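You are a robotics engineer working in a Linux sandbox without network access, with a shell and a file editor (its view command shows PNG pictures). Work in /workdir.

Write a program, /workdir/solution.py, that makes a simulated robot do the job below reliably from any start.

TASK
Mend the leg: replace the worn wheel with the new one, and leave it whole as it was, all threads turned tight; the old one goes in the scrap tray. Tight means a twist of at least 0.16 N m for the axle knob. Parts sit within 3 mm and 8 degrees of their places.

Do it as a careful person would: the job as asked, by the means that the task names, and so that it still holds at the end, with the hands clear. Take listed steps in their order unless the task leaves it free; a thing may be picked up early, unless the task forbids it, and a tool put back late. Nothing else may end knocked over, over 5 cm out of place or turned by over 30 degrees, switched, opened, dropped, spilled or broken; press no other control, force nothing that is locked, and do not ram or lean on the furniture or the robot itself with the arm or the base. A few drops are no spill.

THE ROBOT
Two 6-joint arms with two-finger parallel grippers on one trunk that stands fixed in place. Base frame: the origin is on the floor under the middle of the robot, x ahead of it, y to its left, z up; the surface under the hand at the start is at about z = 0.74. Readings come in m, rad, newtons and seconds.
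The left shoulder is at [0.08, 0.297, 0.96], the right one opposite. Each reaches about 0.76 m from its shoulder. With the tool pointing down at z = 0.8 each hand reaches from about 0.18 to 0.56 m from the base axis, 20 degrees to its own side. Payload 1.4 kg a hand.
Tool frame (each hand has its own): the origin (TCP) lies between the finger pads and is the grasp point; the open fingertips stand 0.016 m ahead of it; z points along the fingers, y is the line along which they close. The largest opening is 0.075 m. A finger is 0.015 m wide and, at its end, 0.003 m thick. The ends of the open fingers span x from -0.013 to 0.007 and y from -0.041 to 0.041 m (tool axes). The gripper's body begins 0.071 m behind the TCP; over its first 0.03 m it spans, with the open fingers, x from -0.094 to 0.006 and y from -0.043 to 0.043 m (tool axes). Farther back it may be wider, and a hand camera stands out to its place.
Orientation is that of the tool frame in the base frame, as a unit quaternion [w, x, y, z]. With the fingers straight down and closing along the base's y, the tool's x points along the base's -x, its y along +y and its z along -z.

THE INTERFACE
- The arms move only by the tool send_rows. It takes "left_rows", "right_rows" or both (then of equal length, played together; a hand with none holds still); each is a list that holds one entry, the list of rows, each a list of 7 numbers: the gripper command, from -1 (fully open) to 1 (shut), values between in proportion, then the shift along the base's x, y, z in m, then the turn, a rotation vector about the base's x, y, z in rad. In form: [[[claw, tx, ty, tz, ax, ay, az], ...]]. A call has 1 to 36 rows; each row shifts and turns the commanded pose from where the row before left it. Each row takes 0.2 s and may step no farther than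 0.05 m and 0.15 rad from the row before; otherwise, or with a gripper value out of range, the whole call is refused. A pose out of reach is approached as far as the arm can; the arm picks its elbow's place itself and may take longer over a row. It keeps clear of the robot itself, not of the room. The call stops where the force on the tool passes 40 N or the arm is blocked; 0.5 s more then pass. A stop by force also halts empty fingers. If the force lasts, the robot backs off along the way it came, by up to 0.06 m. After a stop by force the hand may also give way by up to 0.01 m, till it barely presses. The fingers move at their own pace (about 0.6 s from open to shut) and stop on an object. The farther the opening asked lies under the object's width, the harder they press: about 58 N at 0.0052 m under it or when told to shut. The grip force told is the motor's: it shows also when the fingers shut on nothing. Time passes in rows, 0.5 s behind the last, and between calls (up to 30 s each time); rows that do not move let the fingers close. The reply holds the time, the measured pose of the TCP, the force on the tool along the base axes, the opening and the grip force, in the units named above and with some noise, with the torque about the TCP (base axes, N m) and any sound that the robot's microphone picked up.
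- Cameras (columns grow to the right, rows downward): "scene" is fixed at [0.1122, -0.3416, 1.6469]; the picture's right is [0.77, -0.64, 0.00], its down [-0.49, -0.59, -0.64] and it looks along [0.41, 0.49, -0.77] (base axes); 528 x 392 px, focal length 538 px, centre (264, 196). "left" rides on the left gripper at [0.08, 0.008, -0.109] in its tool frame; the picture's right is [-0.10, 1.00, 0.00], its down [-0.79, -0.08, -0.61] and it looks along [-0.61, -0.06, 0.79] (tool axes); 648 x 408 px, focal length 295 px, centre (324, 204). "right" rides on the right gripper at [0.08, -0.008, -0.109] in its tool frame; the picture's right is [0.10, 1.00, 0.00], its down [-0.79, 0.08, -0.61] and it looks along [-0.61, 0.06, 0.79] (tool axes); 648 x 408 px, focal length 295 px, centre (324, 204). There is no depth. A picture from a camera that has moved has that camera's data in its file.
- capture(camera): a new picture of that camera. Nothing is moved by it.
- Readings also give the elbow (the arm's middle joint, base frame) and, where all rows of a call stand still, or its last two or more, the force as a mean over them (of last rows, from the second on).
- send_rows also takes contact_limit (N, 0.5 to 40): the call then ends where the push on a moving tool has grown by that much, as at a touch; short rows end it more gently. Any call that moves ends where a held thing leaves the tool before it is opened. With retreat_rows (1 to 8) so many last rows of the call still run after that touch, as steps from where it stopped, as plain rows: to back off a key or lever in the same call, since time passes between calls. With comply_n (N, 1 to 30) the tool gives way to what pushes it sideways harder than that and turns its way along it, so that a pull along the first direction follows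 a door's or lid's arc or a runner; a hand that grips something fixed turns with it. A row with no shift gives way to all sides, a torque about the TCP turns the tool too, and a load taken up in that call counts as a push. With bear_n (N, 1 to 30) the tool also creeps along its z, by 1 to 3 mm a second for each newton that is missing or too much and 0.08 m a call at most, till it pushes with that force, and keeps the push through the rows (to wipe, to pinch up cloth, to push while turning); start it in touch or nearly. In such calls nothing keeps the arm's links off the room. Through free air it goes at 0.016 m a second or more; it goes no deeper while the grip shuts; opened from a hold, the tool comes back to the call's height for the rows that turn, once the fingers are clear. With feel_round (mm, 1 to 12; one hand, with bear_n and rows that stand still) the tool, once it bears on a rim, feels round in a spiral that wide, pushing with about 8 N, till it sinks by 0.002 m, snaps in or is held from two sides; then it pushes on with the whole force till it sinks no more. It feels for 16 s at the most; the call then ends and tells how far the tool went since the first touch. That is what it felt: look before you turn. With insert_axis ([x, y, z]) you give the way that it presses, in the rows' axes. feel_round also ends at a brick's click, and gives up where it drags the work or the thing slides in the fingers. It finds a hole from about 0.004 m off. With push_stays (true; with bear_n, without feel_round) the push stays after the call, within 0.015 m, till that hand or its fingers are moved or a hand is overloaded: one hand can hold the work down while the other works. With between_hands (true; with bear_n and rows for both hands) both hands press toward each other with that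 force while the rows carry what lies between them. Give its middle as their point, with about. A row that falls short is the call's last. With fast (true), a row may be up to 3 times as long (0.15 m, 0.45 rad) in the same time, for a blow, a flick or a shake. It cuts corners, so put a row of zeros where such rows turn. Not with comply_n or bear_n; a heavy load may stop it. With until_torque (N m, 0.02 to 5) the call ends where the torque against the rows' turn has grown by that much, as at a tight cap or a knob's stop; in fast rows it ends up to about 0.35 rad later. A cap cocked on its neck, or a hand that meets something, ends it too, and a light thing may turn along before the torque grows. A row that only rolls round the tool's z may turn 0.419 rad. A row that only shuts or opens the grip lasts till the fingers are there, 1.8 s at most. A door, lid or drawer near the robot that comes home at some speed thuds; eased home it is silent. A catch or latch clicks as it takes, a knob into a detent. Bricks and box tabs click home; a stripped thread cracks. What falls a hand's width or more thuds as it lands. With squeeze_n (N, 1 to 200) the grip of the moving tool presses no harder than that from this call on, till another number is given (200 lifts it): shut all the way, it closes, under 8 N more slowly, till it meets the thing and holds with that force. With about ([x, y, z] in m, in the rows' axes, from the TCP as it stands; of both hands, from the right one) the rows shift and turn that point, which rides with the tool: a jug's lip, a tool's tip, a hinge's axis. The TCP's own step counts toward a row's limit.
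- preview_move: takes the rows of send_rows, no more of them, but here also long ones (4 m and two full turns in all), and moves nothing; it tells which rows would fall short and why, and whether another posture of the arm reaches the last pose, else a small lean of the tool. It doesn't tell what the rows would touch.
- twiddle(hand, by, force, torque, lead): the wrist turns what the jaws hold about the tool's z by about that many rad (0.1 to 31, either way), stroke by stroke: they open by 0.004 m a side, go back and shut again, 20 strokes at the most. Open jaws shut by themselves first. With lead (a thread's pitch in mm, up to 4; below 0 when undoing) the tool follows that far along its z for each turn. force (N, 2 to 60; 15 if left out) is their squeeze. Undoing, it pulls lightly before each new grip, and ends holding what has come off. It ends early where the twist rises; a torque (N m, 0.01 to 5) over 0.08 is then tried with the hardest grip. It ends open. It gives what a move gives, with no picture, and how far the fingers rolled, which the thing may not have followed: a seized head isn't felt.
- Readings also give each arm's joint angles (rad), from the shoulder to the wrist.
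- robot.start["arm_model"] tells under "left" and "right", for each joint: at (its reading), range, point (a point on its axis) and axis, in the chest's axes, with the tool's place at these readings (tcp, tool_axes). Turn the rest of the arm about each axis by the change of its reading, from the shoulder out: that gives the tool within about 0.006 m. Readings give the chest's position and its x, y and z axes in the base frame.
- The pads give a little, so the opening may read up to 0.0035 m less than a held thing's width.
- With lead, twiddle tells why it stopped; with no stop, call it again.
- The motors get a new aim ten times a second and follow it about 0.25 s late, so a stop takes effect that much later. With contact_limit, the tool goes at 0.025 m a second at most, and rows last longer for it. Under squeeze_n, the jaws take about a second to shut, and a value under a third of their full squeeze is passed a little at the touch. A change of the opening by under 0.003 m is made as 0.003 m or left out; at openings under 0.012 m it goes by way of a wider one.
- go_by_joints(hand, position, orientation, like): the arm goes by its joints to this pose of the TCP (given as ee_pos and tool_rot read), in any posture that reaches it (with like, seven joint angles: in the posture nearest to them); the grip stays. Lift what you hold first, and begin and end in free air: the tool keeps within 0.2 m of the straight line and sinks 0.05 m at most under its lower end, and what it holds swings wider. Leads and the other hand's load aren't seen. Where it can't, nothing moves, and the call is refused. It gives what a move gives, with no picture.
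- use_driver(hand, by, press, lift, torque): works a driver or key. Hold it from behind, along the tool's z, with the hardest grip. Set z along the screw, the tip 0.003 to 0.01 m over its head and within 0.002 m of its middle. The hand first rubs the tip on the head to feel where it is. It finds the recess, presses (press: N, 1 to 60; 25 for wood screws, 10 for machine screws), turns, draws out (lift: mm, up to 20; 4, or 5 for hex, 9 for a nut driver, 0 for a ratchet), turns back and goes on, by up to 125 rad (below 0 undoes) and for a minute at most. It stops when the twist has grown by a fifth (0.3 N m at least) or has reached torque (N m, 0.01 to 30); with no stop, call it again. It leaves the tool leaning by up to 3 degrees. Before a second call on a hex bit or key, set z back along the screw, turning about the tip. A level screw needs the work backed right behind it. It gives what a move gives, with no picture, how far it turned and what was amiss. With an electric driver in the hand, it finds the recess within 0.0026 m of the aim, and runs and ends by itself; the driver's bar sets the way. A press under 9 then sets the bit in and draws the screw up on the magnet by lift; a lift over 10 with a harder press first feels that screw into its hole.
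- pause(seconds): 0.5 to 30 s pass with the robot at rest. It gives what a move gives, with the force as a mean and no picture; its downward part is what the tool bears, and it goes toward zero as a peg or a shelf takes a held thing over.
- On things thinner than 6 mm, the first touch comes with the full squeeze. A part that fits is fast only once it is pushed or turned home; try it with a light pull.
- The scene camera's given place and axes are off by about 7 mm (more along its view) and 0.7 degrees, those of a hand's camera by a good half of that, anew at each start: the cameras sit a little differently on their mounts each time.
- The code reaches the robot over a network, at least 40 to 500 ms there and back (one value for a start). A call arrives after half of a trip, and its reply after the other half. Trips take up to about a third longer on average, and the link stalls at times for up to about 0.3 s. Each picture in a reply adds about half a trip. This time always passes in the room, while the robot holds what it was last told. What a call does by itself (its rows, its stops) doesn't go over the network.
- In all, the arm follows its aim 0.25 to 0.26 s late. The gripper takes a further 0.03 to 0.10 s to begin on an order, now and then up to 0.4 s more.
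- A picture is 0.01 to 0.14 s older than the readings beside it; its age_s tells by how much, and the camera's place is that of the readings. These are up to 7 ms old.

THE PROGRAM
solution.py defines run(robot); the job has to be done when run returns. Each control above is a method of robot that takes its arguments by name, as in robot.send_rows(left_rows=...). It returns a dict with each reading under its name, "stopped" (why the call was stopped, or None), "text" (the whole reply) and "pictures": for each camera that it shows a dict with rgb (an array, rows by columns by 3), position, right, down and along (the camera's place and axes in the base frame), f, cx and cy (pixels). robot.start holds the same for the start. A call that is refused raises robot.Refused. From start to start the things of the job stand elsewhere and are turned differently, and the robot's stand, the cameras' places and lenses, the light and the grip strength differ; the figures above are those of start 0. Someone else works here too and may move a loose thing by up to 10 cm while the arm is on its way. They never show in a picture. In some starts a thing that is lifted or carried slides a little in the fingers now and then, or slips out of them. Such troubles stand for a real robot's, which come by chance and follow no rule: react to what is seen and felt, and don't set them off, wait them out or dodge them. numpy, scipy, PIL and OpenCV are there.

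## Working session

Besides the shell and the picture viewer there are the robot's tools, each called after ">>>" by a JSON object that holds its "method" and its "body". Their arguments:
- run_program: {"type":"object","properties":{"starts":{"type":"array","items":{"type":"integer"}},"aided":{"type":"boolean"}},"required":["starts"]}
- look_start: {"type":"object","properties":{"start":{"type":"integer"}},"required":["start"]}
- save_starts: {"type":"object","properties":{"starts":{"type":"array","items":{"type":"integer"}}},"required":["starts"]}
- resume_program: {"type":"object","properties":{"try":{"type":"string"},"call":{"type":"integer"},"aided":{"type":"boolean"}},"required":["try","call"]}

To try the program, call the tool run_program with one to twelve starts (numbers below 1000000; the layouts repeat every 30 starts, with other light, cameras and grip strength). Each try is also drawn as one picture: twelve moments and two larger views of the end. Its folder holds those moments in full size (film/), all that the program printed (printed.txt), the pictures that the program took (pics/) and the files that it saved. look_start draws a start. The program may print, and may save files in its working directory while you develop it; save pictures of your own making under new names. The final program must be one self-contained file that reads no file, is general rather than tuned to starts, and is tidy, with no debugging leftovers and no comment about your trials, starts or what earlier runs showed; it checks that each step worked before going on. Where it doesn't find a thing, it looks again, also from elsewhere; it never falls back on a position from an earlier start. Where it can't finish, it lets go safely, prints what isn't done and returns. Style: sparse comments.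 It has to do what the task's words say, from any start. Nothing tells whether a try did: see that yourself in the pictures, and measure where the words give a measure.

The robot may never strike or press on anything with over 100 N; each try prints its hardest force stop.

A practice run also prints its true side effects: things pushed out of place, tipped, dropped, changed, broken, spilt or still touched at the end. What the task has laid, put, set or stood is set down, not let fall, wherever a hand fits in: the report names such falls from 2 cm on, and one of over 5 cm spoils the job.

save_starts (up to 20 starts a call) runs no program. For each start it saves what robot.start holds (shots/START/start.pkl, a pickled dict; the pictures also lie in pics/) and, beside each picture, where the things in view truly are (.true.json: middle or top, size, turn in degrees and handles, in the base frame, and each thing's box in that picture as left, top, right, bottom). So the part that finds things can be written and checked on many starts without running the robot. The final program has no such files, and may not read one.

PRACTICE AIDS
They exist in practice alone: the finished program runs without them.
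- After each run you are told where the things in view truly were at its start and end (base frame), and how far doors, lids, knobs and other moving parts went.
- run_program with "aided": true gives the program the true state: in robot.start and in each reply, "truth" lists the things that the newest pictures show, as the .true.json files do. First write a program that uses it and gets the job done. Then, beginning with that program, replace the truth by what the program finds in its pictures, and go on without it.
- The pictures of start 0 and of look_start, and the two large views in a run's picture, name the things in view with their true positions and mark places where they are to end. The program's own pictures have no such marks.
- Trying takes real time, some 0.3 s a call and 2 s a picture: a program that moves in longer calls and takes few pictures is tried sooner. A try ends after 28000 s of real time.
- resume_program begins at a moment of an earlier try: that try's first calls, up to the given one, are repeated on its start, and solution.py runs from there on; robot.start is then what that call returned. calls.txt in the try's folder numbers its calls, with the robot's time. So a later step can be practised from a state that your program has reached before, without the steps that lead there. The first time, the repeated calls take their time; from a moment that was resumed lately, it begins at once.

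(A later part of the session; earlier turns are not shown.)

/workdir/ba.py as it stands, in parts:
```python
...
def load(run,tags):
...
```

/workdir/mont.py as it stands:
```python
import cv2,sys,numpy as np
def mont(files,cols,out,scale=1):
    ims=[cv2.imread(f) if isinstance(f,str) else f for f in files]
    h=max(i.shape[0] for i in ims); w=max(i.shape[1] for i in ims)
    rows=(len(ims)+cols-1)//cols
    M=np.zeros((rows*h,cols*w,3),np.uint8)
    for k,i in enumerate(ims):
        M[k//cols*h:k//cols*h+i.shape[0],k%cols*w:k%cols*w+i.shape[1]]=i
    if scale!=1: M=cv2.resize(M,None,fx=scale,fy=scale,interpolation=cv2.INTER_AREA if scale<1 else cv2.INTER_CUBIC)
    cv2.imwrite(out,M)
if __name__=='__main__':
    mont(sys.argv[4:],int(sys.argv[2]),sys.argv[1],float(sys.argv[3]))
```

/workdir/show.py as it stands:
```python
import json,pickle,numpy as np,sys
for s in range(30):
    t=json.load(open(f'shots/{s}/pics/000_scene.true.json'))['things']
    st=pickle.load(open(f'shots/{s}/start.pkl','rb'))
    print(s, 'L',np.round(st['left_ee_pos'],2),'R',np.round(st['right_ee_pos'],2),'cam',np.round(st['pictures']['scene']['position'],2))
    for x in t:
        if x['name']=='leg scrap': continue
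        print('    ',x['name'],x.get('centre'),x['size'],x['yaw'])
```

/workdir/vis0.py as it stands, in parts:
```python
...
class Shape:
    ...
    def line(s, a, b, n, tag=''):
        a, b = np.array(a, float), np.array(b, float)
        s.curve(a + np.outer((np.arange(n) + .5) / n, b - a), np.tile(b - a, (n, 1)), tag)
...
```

```bash
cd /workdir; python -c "
import pickle
d=pickle.load(open('dim.pkl','rb'));print({k:round(v*1e3,2) for k,v in d.items()})
st=pickle.load(open('shots/0/start.pkl','rb'));print(st.keys());print(st['arm_model']);print(st['text'][:1500])
"; cat ba.py; cat x1.py; ls runs/009_start0 runs/009_start0/pics; cat shots/0/pics/000_scene.true.json; python show.py | grep -E '^[0-9]' | head -30
```

```text
{'t3r': np.float64(62.24), 'roz': np.float64(11.37), 'pw': np.float64(49.32), 'pb': np.float64(-0.3), 'ro2': np.float64(52.5), 'rz2': np.float64(10.86), 't1r2': np.float64(57.78), 't1z2': np.float64(11.77), 't2r2': np.float64(61.27), 't2z2': np.float64(7.77), 'ph': np.float64(14.4), 'px0': np.float64(-184.15), 'px1': np.float64(64.42), 'tz': np.float64(30.4), 'tr': np.float64(12.58), 'tx0': np.float64(-199.33), 'tx1': 25.0, 'c1': np.float64(-104.85), 'c2': -165.0, 'cw': np.float64(8.35), 'cy': np.float64(27.34), 'cz': np.float64(46.22), 'by': np.float64(19.93), 'bz': np.float64(51.95), 'br': np.float64(4.62), 'hr': np.float64(17.08), 'ri': np.float64(45.65), 'ro': np.float64(51.32), 'rz': np.float64(10.81), 'sw': np.float64(2.95), 'sz': np.float64(7.46), 't1r': np.float64(57.77), 't1z': np.float64(11.81), 't2r': np.float64(61.27), 't2z': np.float64(7.83), 'br0': np.float64(5.79), 'wz': 77.0, 'vr': np.float64(19.94), 'vz': np.float64(9.75), 'vt': np.float64(15.0), 'vh': 15.0, 'vb': 4.5, 'kr': np.float64(15.21), 'ka': np.float64(1.04), 'kz': np.float64(6.05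), 'kh': 19.0, 'kc': 10.0, 'ar': 4.0, 'az': 126.0}
dict_keys(['stopped', 'text', 'time_s', 'left_ee_pos', 'left_tool_rot', 'left_force', 'left_moment', 'left_width', 'left_gripper_force', 'left_joint angles', 'left_elbow', 'right_ee_pos', 'right_tool_rot', 'right_force', 'right_moment', 'right_width', 'right_gripper_force', 'right_joint angles', 'right_elbow', 'chest position', 'chest axes', 'pictures', 'arm_model'])
{'left': {'at': [0.1665, 0.0925, 0.00017, 1.5399, 1.51233, 1.56678, 0.16703], 'range': [[-2.58309, 3.01942], [-1.53589, 2.05949], [0.0, 0.0], [0.03491, 3.05433], [-1.53589, 1.53589], [0.03491, 3.10669], [-2.05949, 2.05949]], 'point': [[0.06, 0.3, -0.0409], [0.0797, 0.2967, 0.0], [0.0797, 0.2967, 0.0], [0.1037, 0.2926, 0.2629], [0.3485, 0.2515, 0.3077], [0.3873, 0.245, 0.2336], [0.3482, 0.2514, 0.1984]], 'axis': [[0.0, 0.0, -1.0], [0.1657, 0.9862, 0.0], [0.0, 0.0, 0.0], [0.1657, 0.9862, 0.0], [0.1657, 0.9862, 0.0], [0.9862, -0.1657, -0.003], [0.0036, 0.0035, 1.0]], 'slides': [False, False, False, False, False, False, False], 'tcp': [0.3037, 0.251, 0.0676], 'tool_axes': [[-1.0, -0.0007, 0.0036], [-0.0007, 1.0, -0.0035], [-0.0036, -0.0035, -1.0]]}, 'right': {'at': [0.00349, 0.47403, 0.0, 1.62403, 1.04702, 1.57394, -0.00192], 'range': [[-2.58309, 3.01942], [-1.53589, 2.05949], [0.0, 0.0], [0.03491, 3.05433], [-1.53589, 1.53589], [0.03491, 3.10669], [-2.05949, 2.05949]], 'point': [[0.06, -0.3, -0.0409], [0.08, -0.2999, 0.0], [0.08, -0.2999, 0.0], [0.2005, -0.2995, 0.2349], [0.4424, -0.2987, 0.1634], [0.4817, -0.2985, 0.0893], [0.442, -0.2988, 0.0541]], 'axis': [[0.0, 0.0, 1.0], [-0.0035, 1.0, 0.0], [0.0, 0.0, 0.0], [-0.0035, 1.0, 0.0], [-0.0035, 1.0, 0.0], [-1.0, -0.0035, 0.0036], [-0.0036, -0.0032, -1.0]], 'slides': [False, False, False, False, False, False, False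], 'tcp': [0.3976, -0.2995, -0.0767], 'tool_axes': [[-1.0, -0.0053, 0.0036], [-0.0053, 1.0, -0.0032], [-0.0036, -0.0032, -1.0]]}}
time_s: 0.0
left_ee_pos: [0.3036, 0.2511, 1.0276]
left_tool_rot: [-0.002, 0.0, 1.0, -0.002]
left_force: [-1.6, -1.1, -0.6]
left_moment: [0.01, 0.02, 0.02]
left_width: 0.0749
left_gripper_force: 0.1
left_joint angles: [0.166, 0.093, 0.0, 1.539, 1.511, 1.567, 0.168]
left_elbow: [0.1042, 0.293, 1.223]
right_ee_pos: [0.3976, -0.2994, 0.8833]
right_tool_rot: [-0.002, -0.003, 1.0, -0.002]
right_force: [-0.4, 0.2, 0.2]
right_moment: [0.02, -0.01, -0.02]
right_width: 0.0749
right_gripper_force: 0.0
right_joint angles: [0.003, 0.475, 0.0, 1.623, 1.047, 1.574, -0.002]
right_elbow: [0.201, -0.2991, 1.195]
chest position: [-0.0, 0.0001, 0.9599]
chest axes: [[1.0, 0.0, 0.0], [0.0, 1.0, 0.0], [0.0, 0.0, 1.0]]
from mod0 import *
import pickle,time,sys,os
from mont import mont
def load(run,tags):
    L=pickle.load(open(run+'/log.pkl','rb'));out=[];tru={}
    for x in L:
        for t in x['r'].get('truth',[]):tru[t['name']]=t
        if x['kind']=='move':mv=x
        if x['kind']=='pic' and x['tag'] in tags:
            h=x['h'];pic=x['r']['pictures'][h]
            if x['tag']=='wheel':t=tru['new wheel'];T=pose(Rz(t['yaw']),t['centre'])
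            else:T=pose(Rz(tru['clamped rollator leg']['yaw']),[*tru['axle knob']['centre'][:2],.74])
            out.append(dict(h=h,pic=pic,W=T,tag=x['tag'],mv=mv,run=run))
    return out
def shapes(d): return {'leg':stack(d),'wheel':wheel(d)}
def init(o,S):
    v=View(o['pic']);h=o['h'];G=inv(mount(h));tool=v.T@G;A=adj(inv(o['W'])@tool);o['C']=A@spread(3,6)@A.T;o['T0']=inv(v.T)@o['W']
    o['bl']=[(gripper(.075),G)];o['T'],o['Cp'],o['sc'],o['n']=v.find(S[o['tag']],o['T0'],o['C'],o['bl']);o['tool']=tool
    return v
if __name__=='__main__':
    d=dict(DIM);d.update(ro=.0525,ri=.046,hr=.0175,t1r=.058,t1z=.0115,rz=.012,br0=.0042)
    if os.path.exists('dim.pkl'):d.update(pickle.load(open('dim.pkl','rb')));d.update(ro=.052)
    O=sum([load(f'runs/009_start{s}',['leg'])[s%3::3]+load(f'runs/009_start{s}',['wheel']) for s in(0,1,3,6)],[])
    free=[k for k in d if k not in('wz','kh','ar','az','vb','kc','tx1','c2','vh') and k[-1]!='2']
    for it,reach in enumerate((4,3,3,2,2,2,1.5,1.5)):
        S=shapes(d);Sd=[shapes({**d,k:d[k]+1e-5}) for k in free];H=np.eye(len(free))/.002**2;g=np.zeros(len(free))
        for o in O:
            if it in(0,3):v=init(o,S)
            else:v=View(o['pic']);o['T'],_,o['sc'],o['n']=v.fit(S[o['tag']],o['T0'],o['C'],o['bl'],o['T'],(3,2,2))
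            T=o['T'];P,D,i,tag=v.seen(S[o['tag']],T,o['bl']);uv,n=v.trace(T,P,D);off,w=v.search(uv,n,reach);J=v.jac(T,P,n);eye=inv(T)[:3,3]
            B=np.nan_to_num(np.array([(J[:,3:]*(s[o['tag']].edges(eye)[0][i]-P)).sum(1)/1e-5 for s in Sd]).T)
            u=w/(1+(off/(.4*reach))**2)**2;Hi=np.linalg.inv(J.T@(J*u[:,None])+np.linalg.inv(o['C']));X=B.T@(J*u[:,None])
            H+=B.T@(B*u[:,None])-X@Hi@X.T;g+=B.T@(u*off)-X@Hi@(J.T@(u*off))
        for k,x in zip(free,np.linalg.solve(H,g)*1.5):d[k]+=x
    print(it,np.mean([o['sc'] for o in O]))
    print({k:round(1e3*float(x),2) for k,x in d.items()});pickle.dump(d,open(f'dim{GAM}.pkl','wb'))
    S=shapes(d);q={}
    for o in O:
        v=View(o['pic']);P,D,i,tag=v.seen(S[o['tag']],o['T'],o['bl']);uv,n=v.trace(o['T'],P,D);off,w=v.search(uv,n,2)
        for t,a,b in zip(tag,off,w):q.setdefault((o['tag'][0],str(t)),[]).append(b*np.exp(-.5*(a/.6)**2))
    if GAM==1:print({k[0]+':'+k[1]:round(float(np.mean(x)),2) for k,x in q.items()})
    if GAM==1:mont([draw(View(o['pic']),[(S[o['tag']],o['T'],o['bl'])],(200,0,520,230)) for o in(O[1],O[17],O[28],O[20])],2,'v/a.png')
def run(robot):
    try: main(robot)
    finally: dump()
def main(robot):
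    A=Arm(robot,'right');K=Kin(robot.start['arm_model']['right'],np.array(robot.start['chest position']))
    A.go([.44,-.2,.90],ori(15,20));A.go(n=5)
    q0,_=K.ik(A.cp,A.cR)
    def to(dq,n=1,still=1):
        p,R,_,_=K.fk(q0+dq);r=A.send(A.seg(p,R,n=n)+(A.seg(n=still) if still else []))
        q,_=K.ik(A.p,A.R,q0);return (q-q0)*1e3,r
    s=np.array([1,1,-1,-1,1,1.])
    for k in list(range(0,16,2))+list(range(16,-16,-2))+list(range(-16,1,2)):
        q,r=to(s*k*1e-3);print('A',k,np.round(q*s-k,1),np.round(1e3*(A.p-A.cp),1))
    rng=np.random.default_rng(0)
    for i in range(8):
        d=rng.normal(0,.03,6);q,r=to(d,n=4,still=0);print('B',np.sign(d),np.round(q-d*1e3,1),end=' ')
        q,r=to(d,n=5,still=0);print(np.round(q-d*1e3,1),np.round(1e3*(A.p-A.cp),1))
        to(0*d,n=4)
    for i in range(8):
        d=rng.normal(0,.03,6);to(d,n=4)
        rows=[]
        for k,a in enumerate(np.geomspace(.016,.002,8)):
            p,R,_,_=K.fk(q0+d+s*a*(-1)**k);rows+=A.seg(p,R,n=1)+A.seg(n=1)
        A.send(rows);q,r=to(d);print('C',np.round(q-d*1e3,1),np.round(1e3*(A.p-A.cp),1))
        c=A.cap()['pictures']['right'];print('   ',np.round(1e3*A.R.T@(c['position']-A.p),2))
runs/009_start0:
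calls.txt
film
film.png
log.pkl
pics
printed.txt
solution.py

runs/009_start0/pics:
000_left.json
000_left.png
000_right.json
000_right.png
000_scene.json
000_scene.png
005_right.json
005_right.png
007_right.json
007_right.png
009_right.json
009_right.png
012_right.json
012_right.png
014_right.json
014_right.png
016_right.json
016_right.png
019_right.json
019_right.png
021_right.json
021_right.png
024_right.json
024_right.png
026_right.json
026_right.png
028_right.json
028_right.png
031_right.json
031_right.png
033_right.json
033_right.png
036_right.json
036_right.png
038_right.json
038_right.png
040_right.json
040_right.png
043_right.json
043_right.png
045_right.json
045_right.png
047_right.json
047_right.png
050_right.json
050_right.png
053_left.json
053_left.png
056_left.json
056_left.png
058_left.json
058_left.png
061_left.json
061_left.png
063_left.json
063_left.png
065_left.json
065_left.png
068_left.json
068_left.png
070_left.json
070_left.png
073_left.json
073_left.png
075_left.json
075_left.png
077_left.json
077_left.png
080_left.json
080_left.png
082_left.json
082_left.png
085_left.json
085_left.png
087_left.json
087_left.png
089_left.json
089_left.png
092_left.json
092_left.png
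094_left.json
094_left.png
096_left.json
096_left.png
099_left.json
099_left.png
103_left.json
103_left.png
105_left.json
105_left.png
107_left.json
107_left.png
110_left.json
110_left.png
112_left.json
112_left.png
{"time_s": 0.0, "things": [{"name": "clamped rollator leg", "centre": [0.492, 0.121, 0.803], "size": [0.265, 0.1, 0.126], "yaw": -100.0, "tilt": 0, "foot_top_z": [0.74, 0.866], "box": [218, 191, 326, 310]}, {"name": "new wheel", "centre": [0.565, 0.387, 0.76], "size": [0.125, 0.125, 0.04], "yaw": -115.0, "tilt": 0, "foot_top_z": [0.74, 0.78], "handles": [[0.57, 0.333, 0.765]], "box": [187, 132, 242, 176]}, {"name": "hub cover", "centre": [0.48, 0.055, 0.844], "size": [0.04, 0.038, 0.015], "yaw": -100.0, "tilt": 0, "foot_top_z": [0.837, 0.852], "box": [275, 237, 297, 255]}, {"name": "axle knob", "centre": [0.48, 0.055, 0.862], "size": [0.033, 0.033, 0.019], "yaw": -100.0, "tilt": 0, "foot_top_z": [0.852, 0.871], "box": [277, 227, 296, 245]}, {"name": "worn wheel", "centre": [0.48, 0.055, 0.817], "size": [0.125, 0.125, 0.04], "yaw": -100.0, "tilt": 0, "foot_top_z": [0.797, 0.837], "handles": [[0.499, 0.004, 0.822]], "box": [252, 221, 320, 283]}, {"name": "leg scrap", "top": [0.561, -0.167, 0.744], "size": [0.164, 0.164], "yaw": -83.0}, {"name": "scrap tray", "centre": [0.561, -0.167, 0.754], "size": [0.17, 0.17, 0.028], "yaw": -83.0, "tilt": 0, "foot_top_z": [0.74, 0.768], "box": [337, 265, 451, 350]}]}0 L [0.3  0.25 1.03] R [ 0.4  -0.3   0.88] cam [ 0.11 -0.34  1.65]
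1 L [0.3  0.16 1.03] R [ 0.26 -0.46  1.02] cam [ 0.03 -0.38  1.68]
2 L [0.3  0.15 1.03] R [ 0.3  -0.15  1.03] cam [-0.32 -1.16  1.91]
3 L [0.3  0.15 1.03] R [ 0.26 -0.09  1.03] cam [0.31 0.75 1.4 ]
4 L [0.3  0.15 1.03] R [ 0.25 -0.11  1.03] cam [0.49 0.73 1.43]
5 L [0.25 0.11 1.03] R [ 0.25 -0.1   1.03] cam [-0.    0.61  1.91]
6 L [0.26 0.09 1.03] R [ 0.29 -0.17  1.03] cam [ 0.24 -0.78  1.38]
7 L [0.26 0.08 1.03] R [ 0.28 -0.18  1.03] cam [0.29 0.54 1.53]
8 L [0.29 0.15 1.03] R [ 0.25 -0.11  1.03] cam [ 0.24 -0.68  1.49]
9 L [0.31 0.3  1.03] R [ 0.27 -0.19  1.03] cam [-0.19  0.59  1.83]
10 L [0.25 0.1  1.03] R [ 0.29 -0.16  1.03] cam [ 0.26 -0.75  1.43]
11 L [0.28 0.17 1.03] R [ 0.4  -0.3   0.88] cam [ 0.28 -0.53  1.6 ]
12 L [0.29 0.16 1.03] R [ 0.4  -0.3   0.88] cam [0.06 0.7  1.37]
13 L [0.26 0.08 1.03] R [ 0.28 -0.18  1.03] cam [0.19 0.45 1.62]
14 L [0.25 0.11 1.03] R [ 0.3  -0.15  1.03] cam [0.13 0.72 1.38]
15 L [0.3  0.15 1.03] R [ 0.25 -0.11  1.03] cam [0.29 0.6  1.53]
16 L [0.25 0.12 1.03] R [ 0.3  -0.15  1.03] cam [-0.16  1.12  1.15]
17 L [0.26 0.09 1.03] R [ 0.25 -0.11  1.03] cam [-0.02  0.84  2.27]
18 L [0.29 0.16 1.03] R [ 0.4  -0.3   0.88] cam [0.26 0.66 1.57]
19 L [0.26 0.08 1.03] R [ 0.29 -0.17  1.03] cam [ 0.09 -1.03  1.62]
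20 L [0.31 0.3  1.03] R [ 0.28 -0.18  1.03] cam [ 0.17 -0.71  1.41]
21 L [0.25 0.1  1.03] R [ 0.28 -0.18  1.03] cam [0.29 0.68 1.9 ]
22 L [0.3  0.3  1.03] R [ 0.28 -0.18  1.03] cam [ 0.37 -0.64  1.65]
23 L [0.3  0.25 1.03] R [ 0.39 -0.3   0.88] cam [ 0.07 -0.4   1.6 ]
24 L [0.31 0.3  1.03] R [ 0.28 -0.17  1.03] cam [ 0.27 -0.77  1.52]
25 L [0.25 0.12 1.03] R [ 0.25 -0.1   1.03] cam [0.24 0.62 1.53]
26 L [0.3  0.25 1.03] R [ 0.4  -0.3   0.88] cam [ 0.19 -0.39  1.62]
27 L [0.26 0.09 1.03] R [ 0.25 -0.1   1.03] cam [ 0.22 -0.71  1.46]
28 L [0.3  0.14 1.03] R [ 0.25 -0.12  1.03] cam [ 0.15 -0.49  1.66]
29 L [0.28 0.18 1.03] R [ 0.4  -0.3   0.88] cam [0.2  0.63 1.55]
```

View /workdir/start0/pics/000_scene.png

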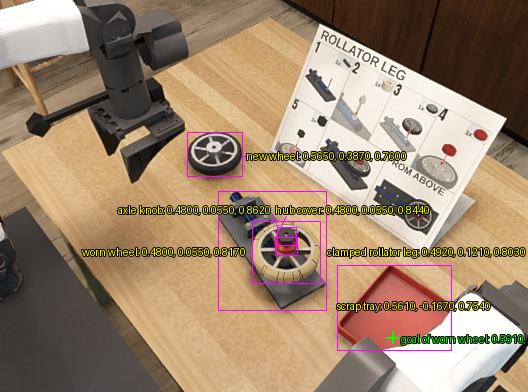

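```bash
cd /workdir; python -c "
import pickle,numpy as np,cv2
from mont import mont
L=pickle.load(open('runs/009_start0/log.pkl','rb'))
P=[x for x in L if x['kind']=='pic']
print([(i,x['h'][0],x['tag']) for i,x in enumerate(P)])
f=[x['r']['pictures'][x['h']]['rgb'][:,:,::-1] for x in P if x['tag']=='fing']
mont(f,2,'v/a.png',1.4)
mont([P[i]['r']['pictures'][P[i]['h']]['rgb'][:,:,::-1] for i in (0,2,5,9,14,20)],2,'v/b.png',1.2)
"
```

```text
[(0, 'r', 'leg'), (1, 'r', 'leg'), (2, 'r', 'leg'), (3, 'r', 'leg'), (4, 'r', 'leg'), (5, 'r', 'leg'), (6, 'r', 'leg'), (7, 'r', 'leg'), (8, 'r', 'leg'), (9, 'r', 'leg'), (10, 'r', 'leg'), (11, 'r', 'leg'), (12, 'r', 'leg'), (13, 'r', 'leg'), (14, 'r', 'leg'), (15, 'r', 'leg'), (16, 'r', 'home'), (17, 'r', 'fing'), (18, 'r', 'fing'), (19, 'r', 'fing'), (20, 'l', 'leg'), (21, 'l', 'leg'), (22, 'l', 'leg'), (23, 'l', 'leg'), (24, 'l', 'leg'), (25, 'l', 'leg'), (26, 'l', 'leg'), (27, 'l', 'leg'), (28, 'l', 'leg'), (29, 'l', 'leg'), (30, 'l', 'leg'), (31, 'l', 'leg'), (32, 'l', 'leg'), (33, 'l', 'leg'), (34, 'l', 'leg'), (35, 'l', 'leg'), (36, 'l', 'home'), (37, 'l', 'fing'), (38, 'l', 'fing'), (39, 'l', 'fing'), (40, 'l', 'wheel'), (41, 'l', 'wheel'), (42, 'l', 'wheel'), (43, 'l', 'wheel'), (44, 'l', 'wheel')]
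```

View /workdir/v/a.png

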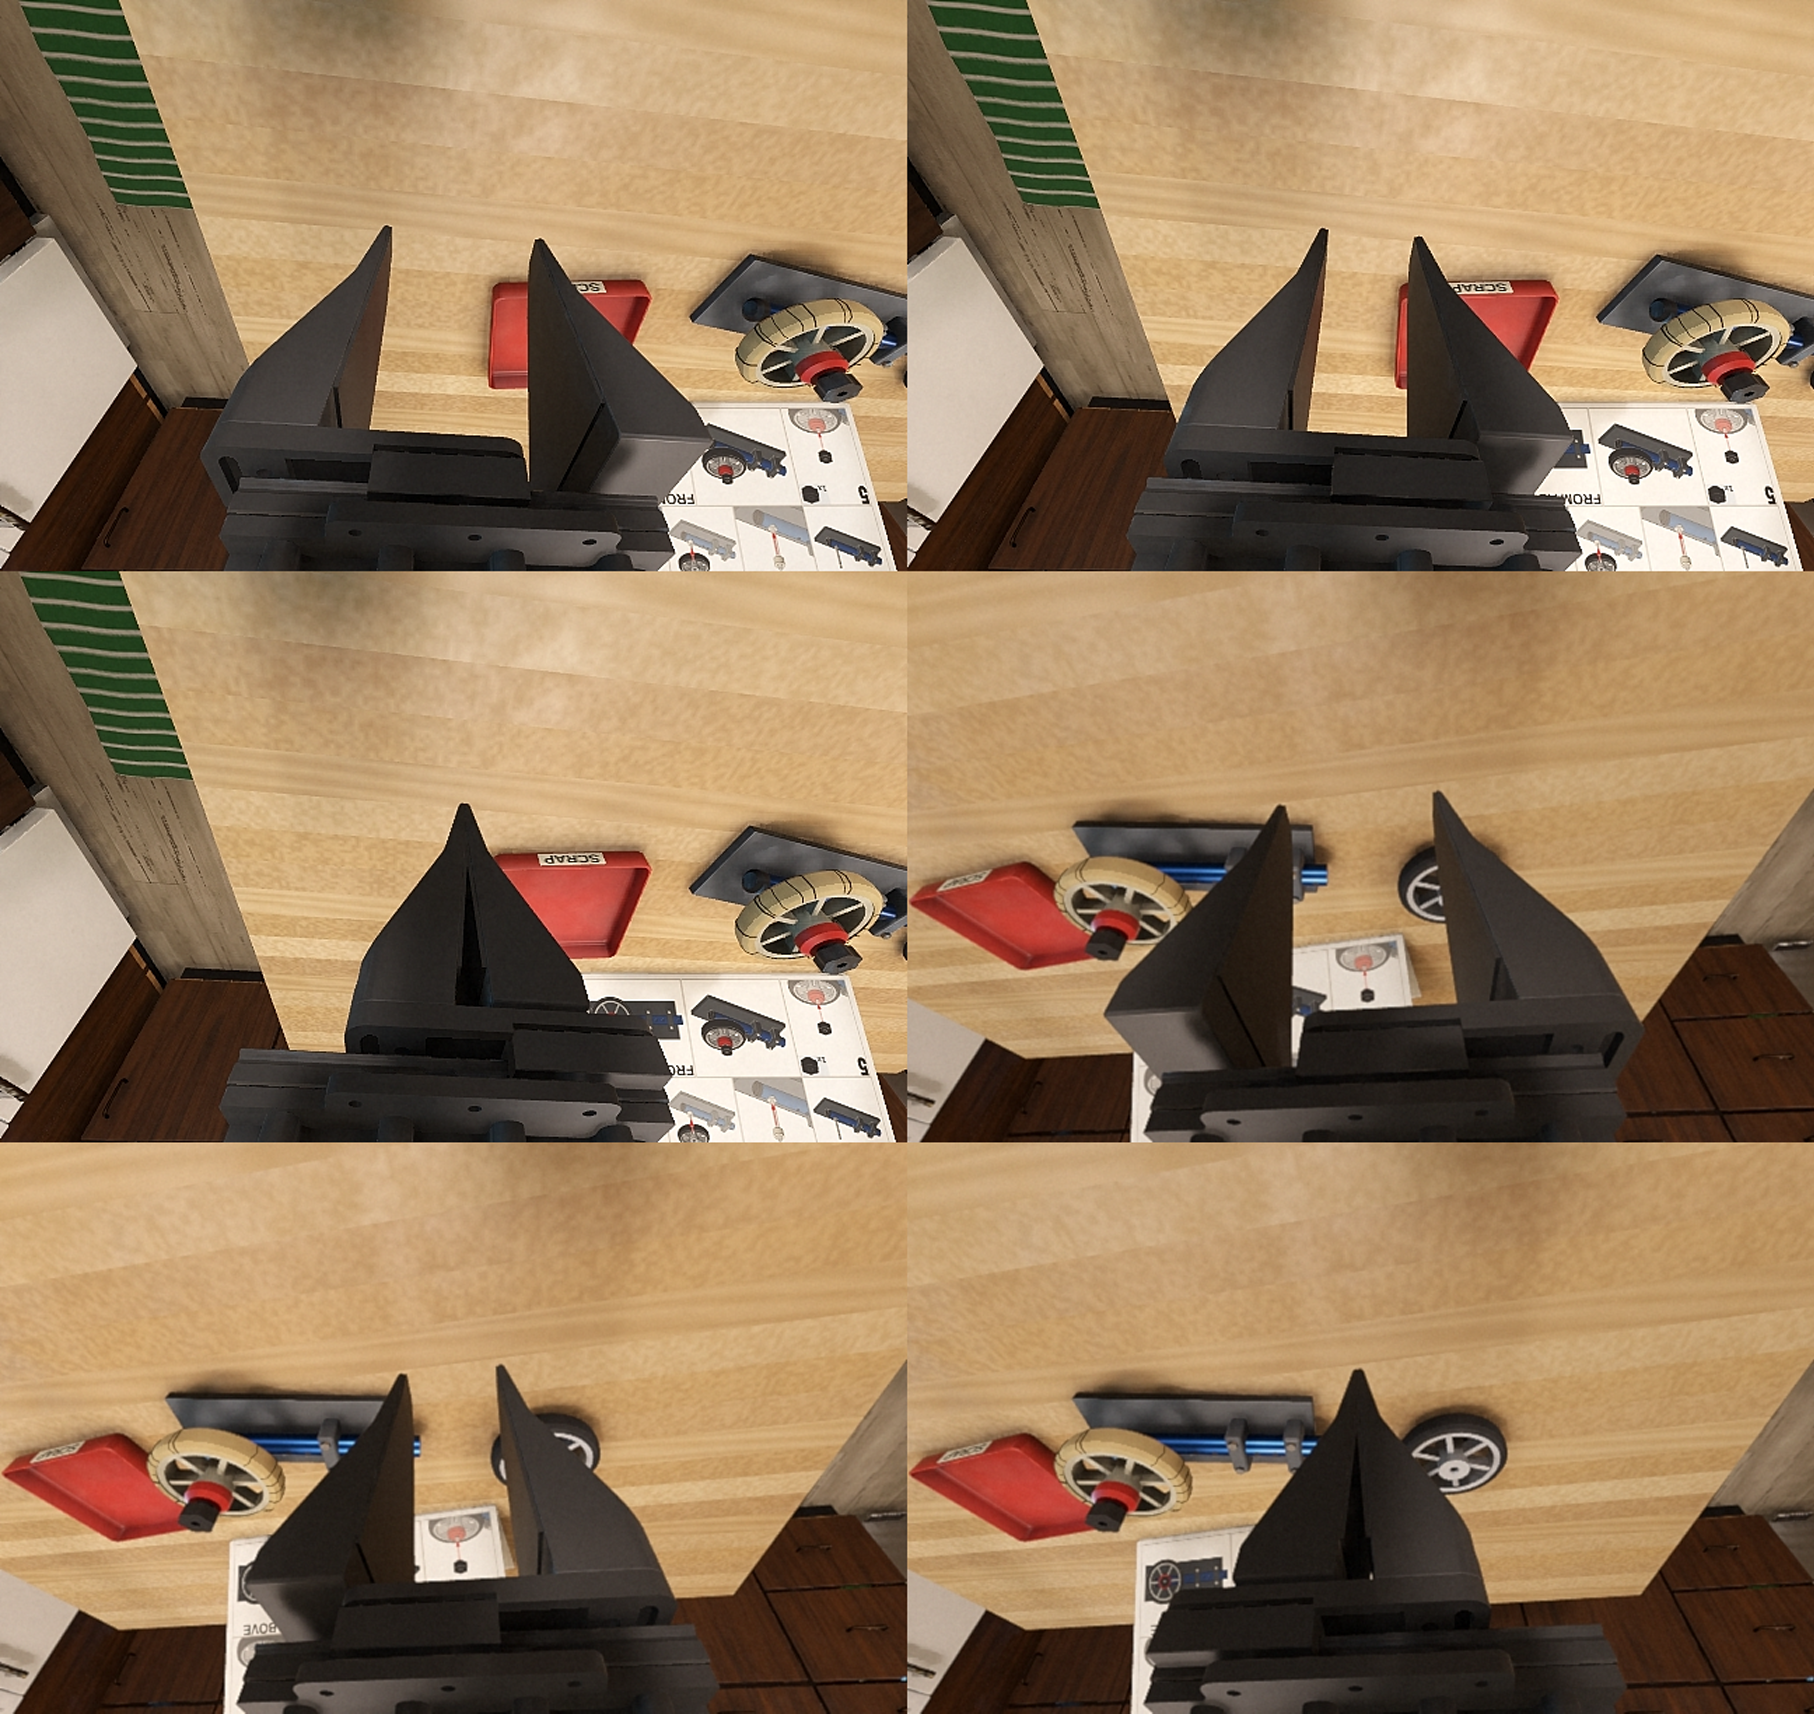

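View /workdir/v/b.png

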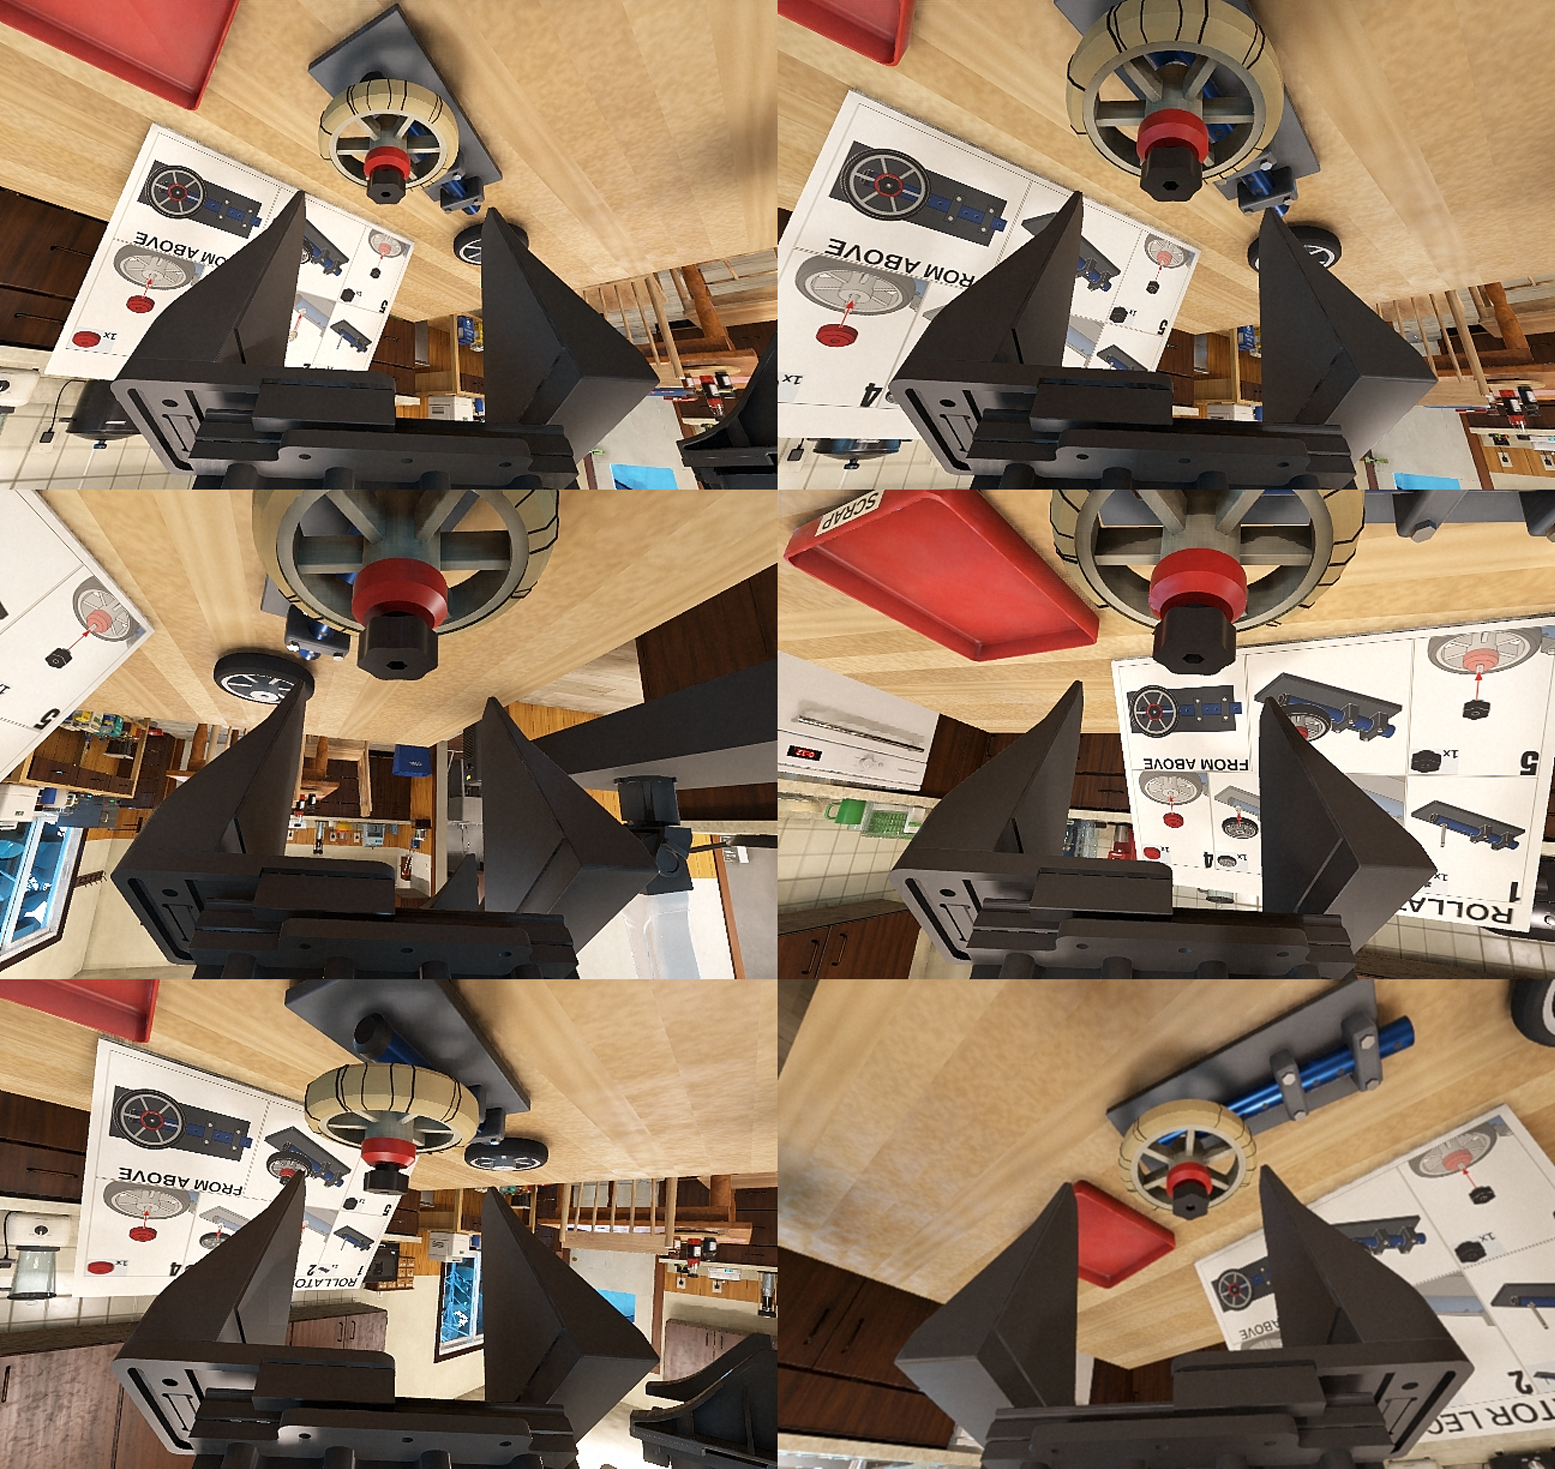

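```bash
cd /workdir; python err3.py 2>&1 | tail -24; cat runs/010_start4/printed.txt | head -70; python -c "
import pickle,numpy as np,cv2
from mont import mont
L=pickle.load(open('runs/009_start0/log.pkl','rb'))
P=[x for x in L if x['kind']=='pic']
print({k:v for k,v in P[17]['r']['pictures']['right'].items() if k!='rgb'})
print([x for x in L if x['kind']=='move'][3]['r'].keys(),[x for x in L if x['kind']=='move'][3]['r']['right_tool_rot'])
o=[]
for i in (16,17,19):
  im=P[i]['r']['pictures']['right']['rgb'][:,:,::-1][140:340,120:560]
  im=cv2.resize(((im/255.)**.55*255).astype(np.uint8),None,fx=3,fy=3,interpolation=cv2.INTER_CUBIC)
  for x in range(120,560,20): cv2.putText(im,str(x),((x-120)*3,12),0,.4,(255,0,0));cv2.line(im,((x-120)*3,0),((x-120)*3,20),(255,0,0))
  for y in range(160,340,20): cv2.putText(im,str(y),(0,(y-140)*3),0,.4,(255,0,0));cv2.line(im,(0,(y-140)*3),(30,(y-140)*3),(255,0,0))
  o.append(im)
mont(o,1,'v/a.png',1)
"
```

```text
0 r off rms deg 0.19 mm 1.06 | 0 r +sag rms deg 0.19 mm 0.99 | 0 r +play rms deg 0.12 mm 0.45 | 
    off [-0.4  0.3 -0.4  0.9 -0.3 -1.2] cam [0.2 0.2 0.2] [-3.1  0.9  1.3] sag [ 0.2  0.2  1.6  3.  -0. ] play [-1.1 -0.1  0.1  0.1 -0.   0.2]
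0 l off rms deg 0.30 mm 1.15 | 0 l +sag rms deg 0.29 mm 0.99 | 0 l +play rms deg 0.28 mm 0.79 | 
    off [-0.2 -1.8  0.4 -1.3 -1.3 -3.8] cam [-0.2 -0.2 -0. ] [0.4 1.1 5.4] sag [1.  1.5 1.1 4.9 0. ] play [-0.9  0.1  0.  -0.1 -0.  -0.3]
1 r off rms deg 0.19 mm 0.82 | 1 r +sag rms deg 0.14 mm 0.83 | 1 r +play rms deg 0.10 mm 0.67 | 
    off [ 0.2 -0.9  0.3 -0.8  0.7 -1.5] cam [ 0.   0.4 -0. ] [ 3.9 -3.6 -1.8] sag [ 0.6  0.7  2.7  4.  -0. ] play [-0.7  0.1  0.4  0.5  0.2  0.3]
1 l off rms deg 0.39 mm 1.44 | 1 l +sag rms deg 0.39 mm 1.23 | 1 l +play rms deg 0.36 mm 0.85 | 
    off [ 0.3  1.8 -3.4  0.9  1.4 -0.6] cam [ 0.  -0.2  0.2] [-5.6  5.4 -3.4] sag [-0.6  5.2 -1.9  0.4  0. ] play [-0.8 -0.6 -0.6  0.2  0.8  0.2]
3 r off rms deg 0.23 mm 1.01 | 3 r +sag rms deg 0.28 mm 0.98 | 3 r +play rms deg 0.27 mm 0.98 | 
    off [ 0.   1.7 -1.2  1.   2.2  0.5] cam [ 0.1 -0.1  0. ] [-3.   4.2 -5. ] sag [-0.6  1.6 -1.   0.3  0. ] play [-0.5 -0.1  0.1 -0.2 -0.3 -0.2]
3 l off rms deg 0.36 mm 1.61 | 3 l +sag rms deg 0.34 mm 1.21 | 3 l +play rms deg 0.33 mm 1.15 | 
    off [-0.6 -2.4 -0.4 -1.6 -1.7  1. ] cam [ 0.4 -0.1 -0.2] [-0.6 -4.1 -2.2] sag [ 1.3  4.2  5.5  2.  -0. ] play [-0.4 -0.3 -0.3  0.6 -0.1 -0.1]
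6 r off rms deg 0.35 mm 0.95 | 6 r +sag rms deg 0.38 mm 0.93 | 6 r +play rms deg 0.34 mm 0.82 | 
    off [-0.2  0.5 -1.   0.6  0.4 -3. ] cam [ 0.2 -0.   0. ] [-4.3  1.7 -8.4] sag [-0.1  1.4  3.   1.8 -0. ] play [-1.2  0.   0.3  0.1 -0.3 -0.5]
6 l off rms deg 0.36 mm 1.39 | 6 l +sag rms deg 0.29 mm 1.06 | 6 l +play rms deg 0.27 mm 0.81 | 
    off [ 0.8 -2.6  1.7 -2.4  0.8 -1. ] cam [-0.4  0.4  0.3] [ 1.5  0.2 -0. ] sag [ 1.4 -0.4  4.9  3.8  0. ] play [-1.3 -0.2 -0.2  0.1 -0.7 -0.6]
9 r off rms deg 0.16 mm 1.08 | 9 r +sag rms deg 0.27 mm 1.07 | 9 r +play rms deg 0.26 mm 0.91 | 
    off [-0.5  1.3 -3.5  2.2 -0.3 -2.5] cam [-0.5  0.3  0.1] [ 0.5 -6.4  2.1] sag [-0.5  4.4  1.1  1.   0. ] play [-1.2 -0.1  0.3  0.2 -0.6 -0.6]
9 l off rms deg 0.28 mm 1.90 | 9 l +sag rms deg 0.34 mm 1.46 | 9 l +play rms deg 0.34 mm 1.18 | 
    off [-0.7  4.1 -6.8  5.3  1.2 -0.4] cam [-0.1  0.2  0.6] [-7.4  1.2  0.5] sag [-0.9  5.2  3.3 -4.   0. ] play [-1.3 -1.   0.4  3.  -2.5  0.1]
12 r off rms deg 0.21 mm 1.22 | 12 r +sag rms deg 0.19 mm 1.12 | 12 r +play rms deg 0.15 mm 0.66 | 
    off [ 0.5 -0.9  0.4 -0.7  0.7 -0.8] cam [-0.2  0.  -0. ] [ 0.1  0.3 -1.3] sag [0.6 0.2 2.2 6.4 0. ] play [-1.  -0.   0.2  0.2  0.3  0.2]
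12 l off rms deg 0.54 mm 3.14 | 12 l +sag rms deg 0.57 mm 2.64 | 12 l +play rms deg 0.60 mm 2.45 | 
    off [-0.5 -7.9  6.8 -5.3 -3.4 -1.3] cam [-0.5  0.5  0.5] [-0.6 -2.1  2.6] sag [ 3.5 -3.2 -8.2 13.4 -0. ] play [-0.7 -0.2  0.2  1.3  1.4  2. ]
A 0 [ 0.9 -8.6 -7.5  2.8  0.6  3.8] [-1.2  0.1  1.2]
A 2 [  0.5  -9.7 -10.6   4.7  -0.6   3.3] [-1.6  0.   0.8]
A 4 [ -1.3  -9.6 -10.7   0.9  -2.8   1.4] [-2.4 -0.7  0.6]
A 6 [-2.9 -7.2 -8.7 -0.7 -5.  -2.1] [-2.2 -1.   0.2]
A 8 [-3.  -4.  -1.4 -4.7 -5.7 -0.4] [-1.2 -0.6  0.9]
A 10 [ 0.4 -6.9 -5.6  1.5  2.3 -3.1] [-0.8 -0.6  1.1]
A 12 [-1.6 -6.4 -5.5 -2.1  0.1 -5. ] [-1.5 -1.3  0.8]
A 14 [ 1.9 -3.5  2.3 -7.   0.3 -2. ] [-0.9  0.4  1.7]
A 16 [-0.5 -3.6  1.2 -7.7 -3.8 -4. ] [-1.3 -0.1  1.4]
A 14 [-0.3 -2.1  1.6 -4.7 -2.1 -1.8] [-0.5  0.   1.1]
A 12 [-0.5 -1.  -2.1 -1.9 -1.1  0.5] [-1.  -0.3 -0.3]
A 10 [ 1.6  1.8  0.5 -1.7  0.7  2.6] [-0.5  0.5 -0.6]
A 8 [ 2.6  2.8  1.5 -1.6  2.1  3.8] [-0.3  0.8 -0.7]
A 6 [ 5.2  2.5 -1.   0.3  6.   6. ] [-0.7  1.2 -1.2]
A 4 [ 6.9 -1.3 -5.4  2.8  7.9  7.8] [-1.3  1.4 -0.9]
A 2 [ 2.   1.3 -4.3  5.   2.1  8.6] [-0.4  0.7 -1.5]
A 0 [ 4.1 -2.2 -6.9  8.   4.4 10.7] [-0.4  1.3 -0.8]
A -2 [  6.4  -3.7 -10.3   6.    5.9   2.6] [-1.9  1.2 -1.3]
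A -4 [ 2.9 -1.9 -8.2  7.6  4.8  4. ] [-0.7  0.3 -1.3]
A -6 [ 4.3 -0.1 -5.1  8.4  6.7  5.5] [ 0.2  0.9 -1.1]
A -8 [-0.1  2.4 -1.1 -0.6 -0.2  4.8] [-0.6  0.1 -1.2]
A -10 [-0.2  4.1  0.2  1.9  1.1  4.8] [ 0.3  0.  -1.4]
A -12 [ 0.9  1.6 -0.2  3.7  3.   5.9] [ 0.7  0.3 -0.5]
A -14 [ 0.8 -1.1 -7.1  7.9  4.1  6. ] [-0.2 -0.2 -1.3]
A -16 [-1.6  2.8 -2.9  4.  -0.9 -1.3] [ 0.  -0.5 -1.7]
A -14 [-3.3  0.8 -4.5  1.6 -2.8 -3.1] [-0.8 -1.2 -1.5]
A -12 [-4.1 -1.2 -2.1 -0.5 -4.  -4.2] [-0.4 -1.2 -0.2]
A -10 [-5.3 -1.1  0.8 -3.2 -4.9 -1.5] [-0.1 -1.4  0.5]
A -8 [-5.7 -2.9 -1.4 -5.2 -6.   0.2] [-1.1 -1.5  0.5]
A -6 [-3.2 -5.6 -5.9  2.6 -4.  -0.2] [-0.7 -0.8  0.5]
A -4 [-5.2 -6.6 -4.4 -1.8 -6.  -2.2] [-1.1 -1.5  1.1]
A -2 [ 1.3 -4.2 -0.7 -3.9  0.7  0.7] [-1.   0.2  1.2]
A 0 [-1.9 -0.5  5.  -7.7 -3.7 -2. ] [-0.2 -0.3  1.3]
B [ 1. -1.  1.  1. -1.  1.] [ 2.7  1.7 -3.7  4.7  6.2  5. ] [ 2.7  1.6 -4.   5.1  6.2  5. ] [-0.1  0.2  0.3]
B [ 1.  1. -1. -1. -1.  1.] [ -1.5 -11.   10.9   1.3   4.6   0.4] [ -1.8 -11.1  11.    1.3   4.5   0.2] [-2.5 -2.3  1. ]
B [-1. -1. -1. -1. -1. -1.] [6.1 3.6 2.1 7.9 3.7 1.8] [6.4 3.5 1.7 8.3 3.8 2.1] [-3.   1.5 -2.3]
B [ 1.  1. -1.  1. -1.  1.] [-0.7 -6.  -0.7  1.4  4.2 -0.4] [-0.9 -6.1 -0.6  1.4  4.2 -0.6] [ 0.6 -1.   2.3]
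B [ 1.  1. -1. -1. -1.  1.] [-5.9  2.4  3.7  1.7 -0.9  1.3] [-6.1  2.2  3.6  2.  -1.   1.1] [-1.  -2.7 -2. ]
B [-1. -1. -1.  1.  1.  1.] [ 0.3  3.1  5.2 -1.5 -0.2 -3.4] [ 0.6  3.1  4.8 -1.1 -0.1 -3.2] [-1.4 -0.2 -2.4]
B [-1. -1.  1.  1. -1.  1.] [ 1.6 -3.8  9.  -9.4  4.9  0.6] [ 1.6 -2.   7.2 -7.1  4.7  0.7] [-0.4 -0.3 -1.1]
B [ 1.  1.  1. -1.  1.  1.] [ 1.  -5.2  1.4  2.8 -4.1 -2.1] [ 0.8 -5.4  1.3  3.1 -4.1 -2.3] [-1.   0.6  1.5]
C [-2.4  1.9 -2.9  1.5 -2.8 -1. ] [ 0.6 -0.3  0.1]
    [  79.52   -6.82 -109.77]
C [ 1.6  0.2  1.   2.  -0.1  0.5] [-1.   0.5 -0.4]
    [  79.65   -6.88 -110.  ]
C [ 0.5 -1.   2.2  4.8  2.4  6.6] [-1.8 -0.4 -0.5]
    [  79.58   -7.38 -109.93]
C [ 0.3 -1.1  0.7  4.4  0.6  3.2] [-1.2 -0.2  0. ]
    [  79.53   -7.23 -109.85]
C [-1.7 -3.3 -0.   2.4 -0.5  2.9] [-0.2 -0.5  1.1]
    [  79.51   -6.83 -110.  ]
C [-1.7 -3.   4.2 -1.6 -2.6 -2.3] [-0.6 -0.5  0.1]
    [  79.65   -7.49 -110.23]
C [-0.7 -3.2  5.4  1.2 -0.5  1.3] [-1.7 -0.5 -0.3]
    [  79.59   -7.02 -110.04]
C [-3.3 -0.   7.8 -5.1 -3.  -1.4] [-1.  -1.2 -2. ]
    [  79.3    -6.66 -110.14]
{'position': array([ 0.1893, -0.3364,  1.0822]), 'right': array([-0.0978,  0.9952, -0.0064]), 'down': array([0.7323, 0.0763, 0.6766]), 'along': array([ 0.6739,  0.0614, -0.7363]), 'f': 294.9, 'cx': 324.0, 'cy': 204.0, 'age_s': 0.025}
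dict_keys(['stopped', 'time_s', 'left_ee_pos', 'left_tool_rot', 'left_force', 'left_moment', 'left_width', 'left_gripper_force', 'left_joint angles', 'left_elbow', 'right_ee_pos', 'right_tool_rot', 'right_force', 'right_moment', 'right_width', 'right_gripper_force', 'right_joint angles', 'right_elbow', "right joints allow a turn about the tool's z of", 'chest position', 'chest axes', 'truth']) [0.304, -0.206, 0.928, 0.068]
```

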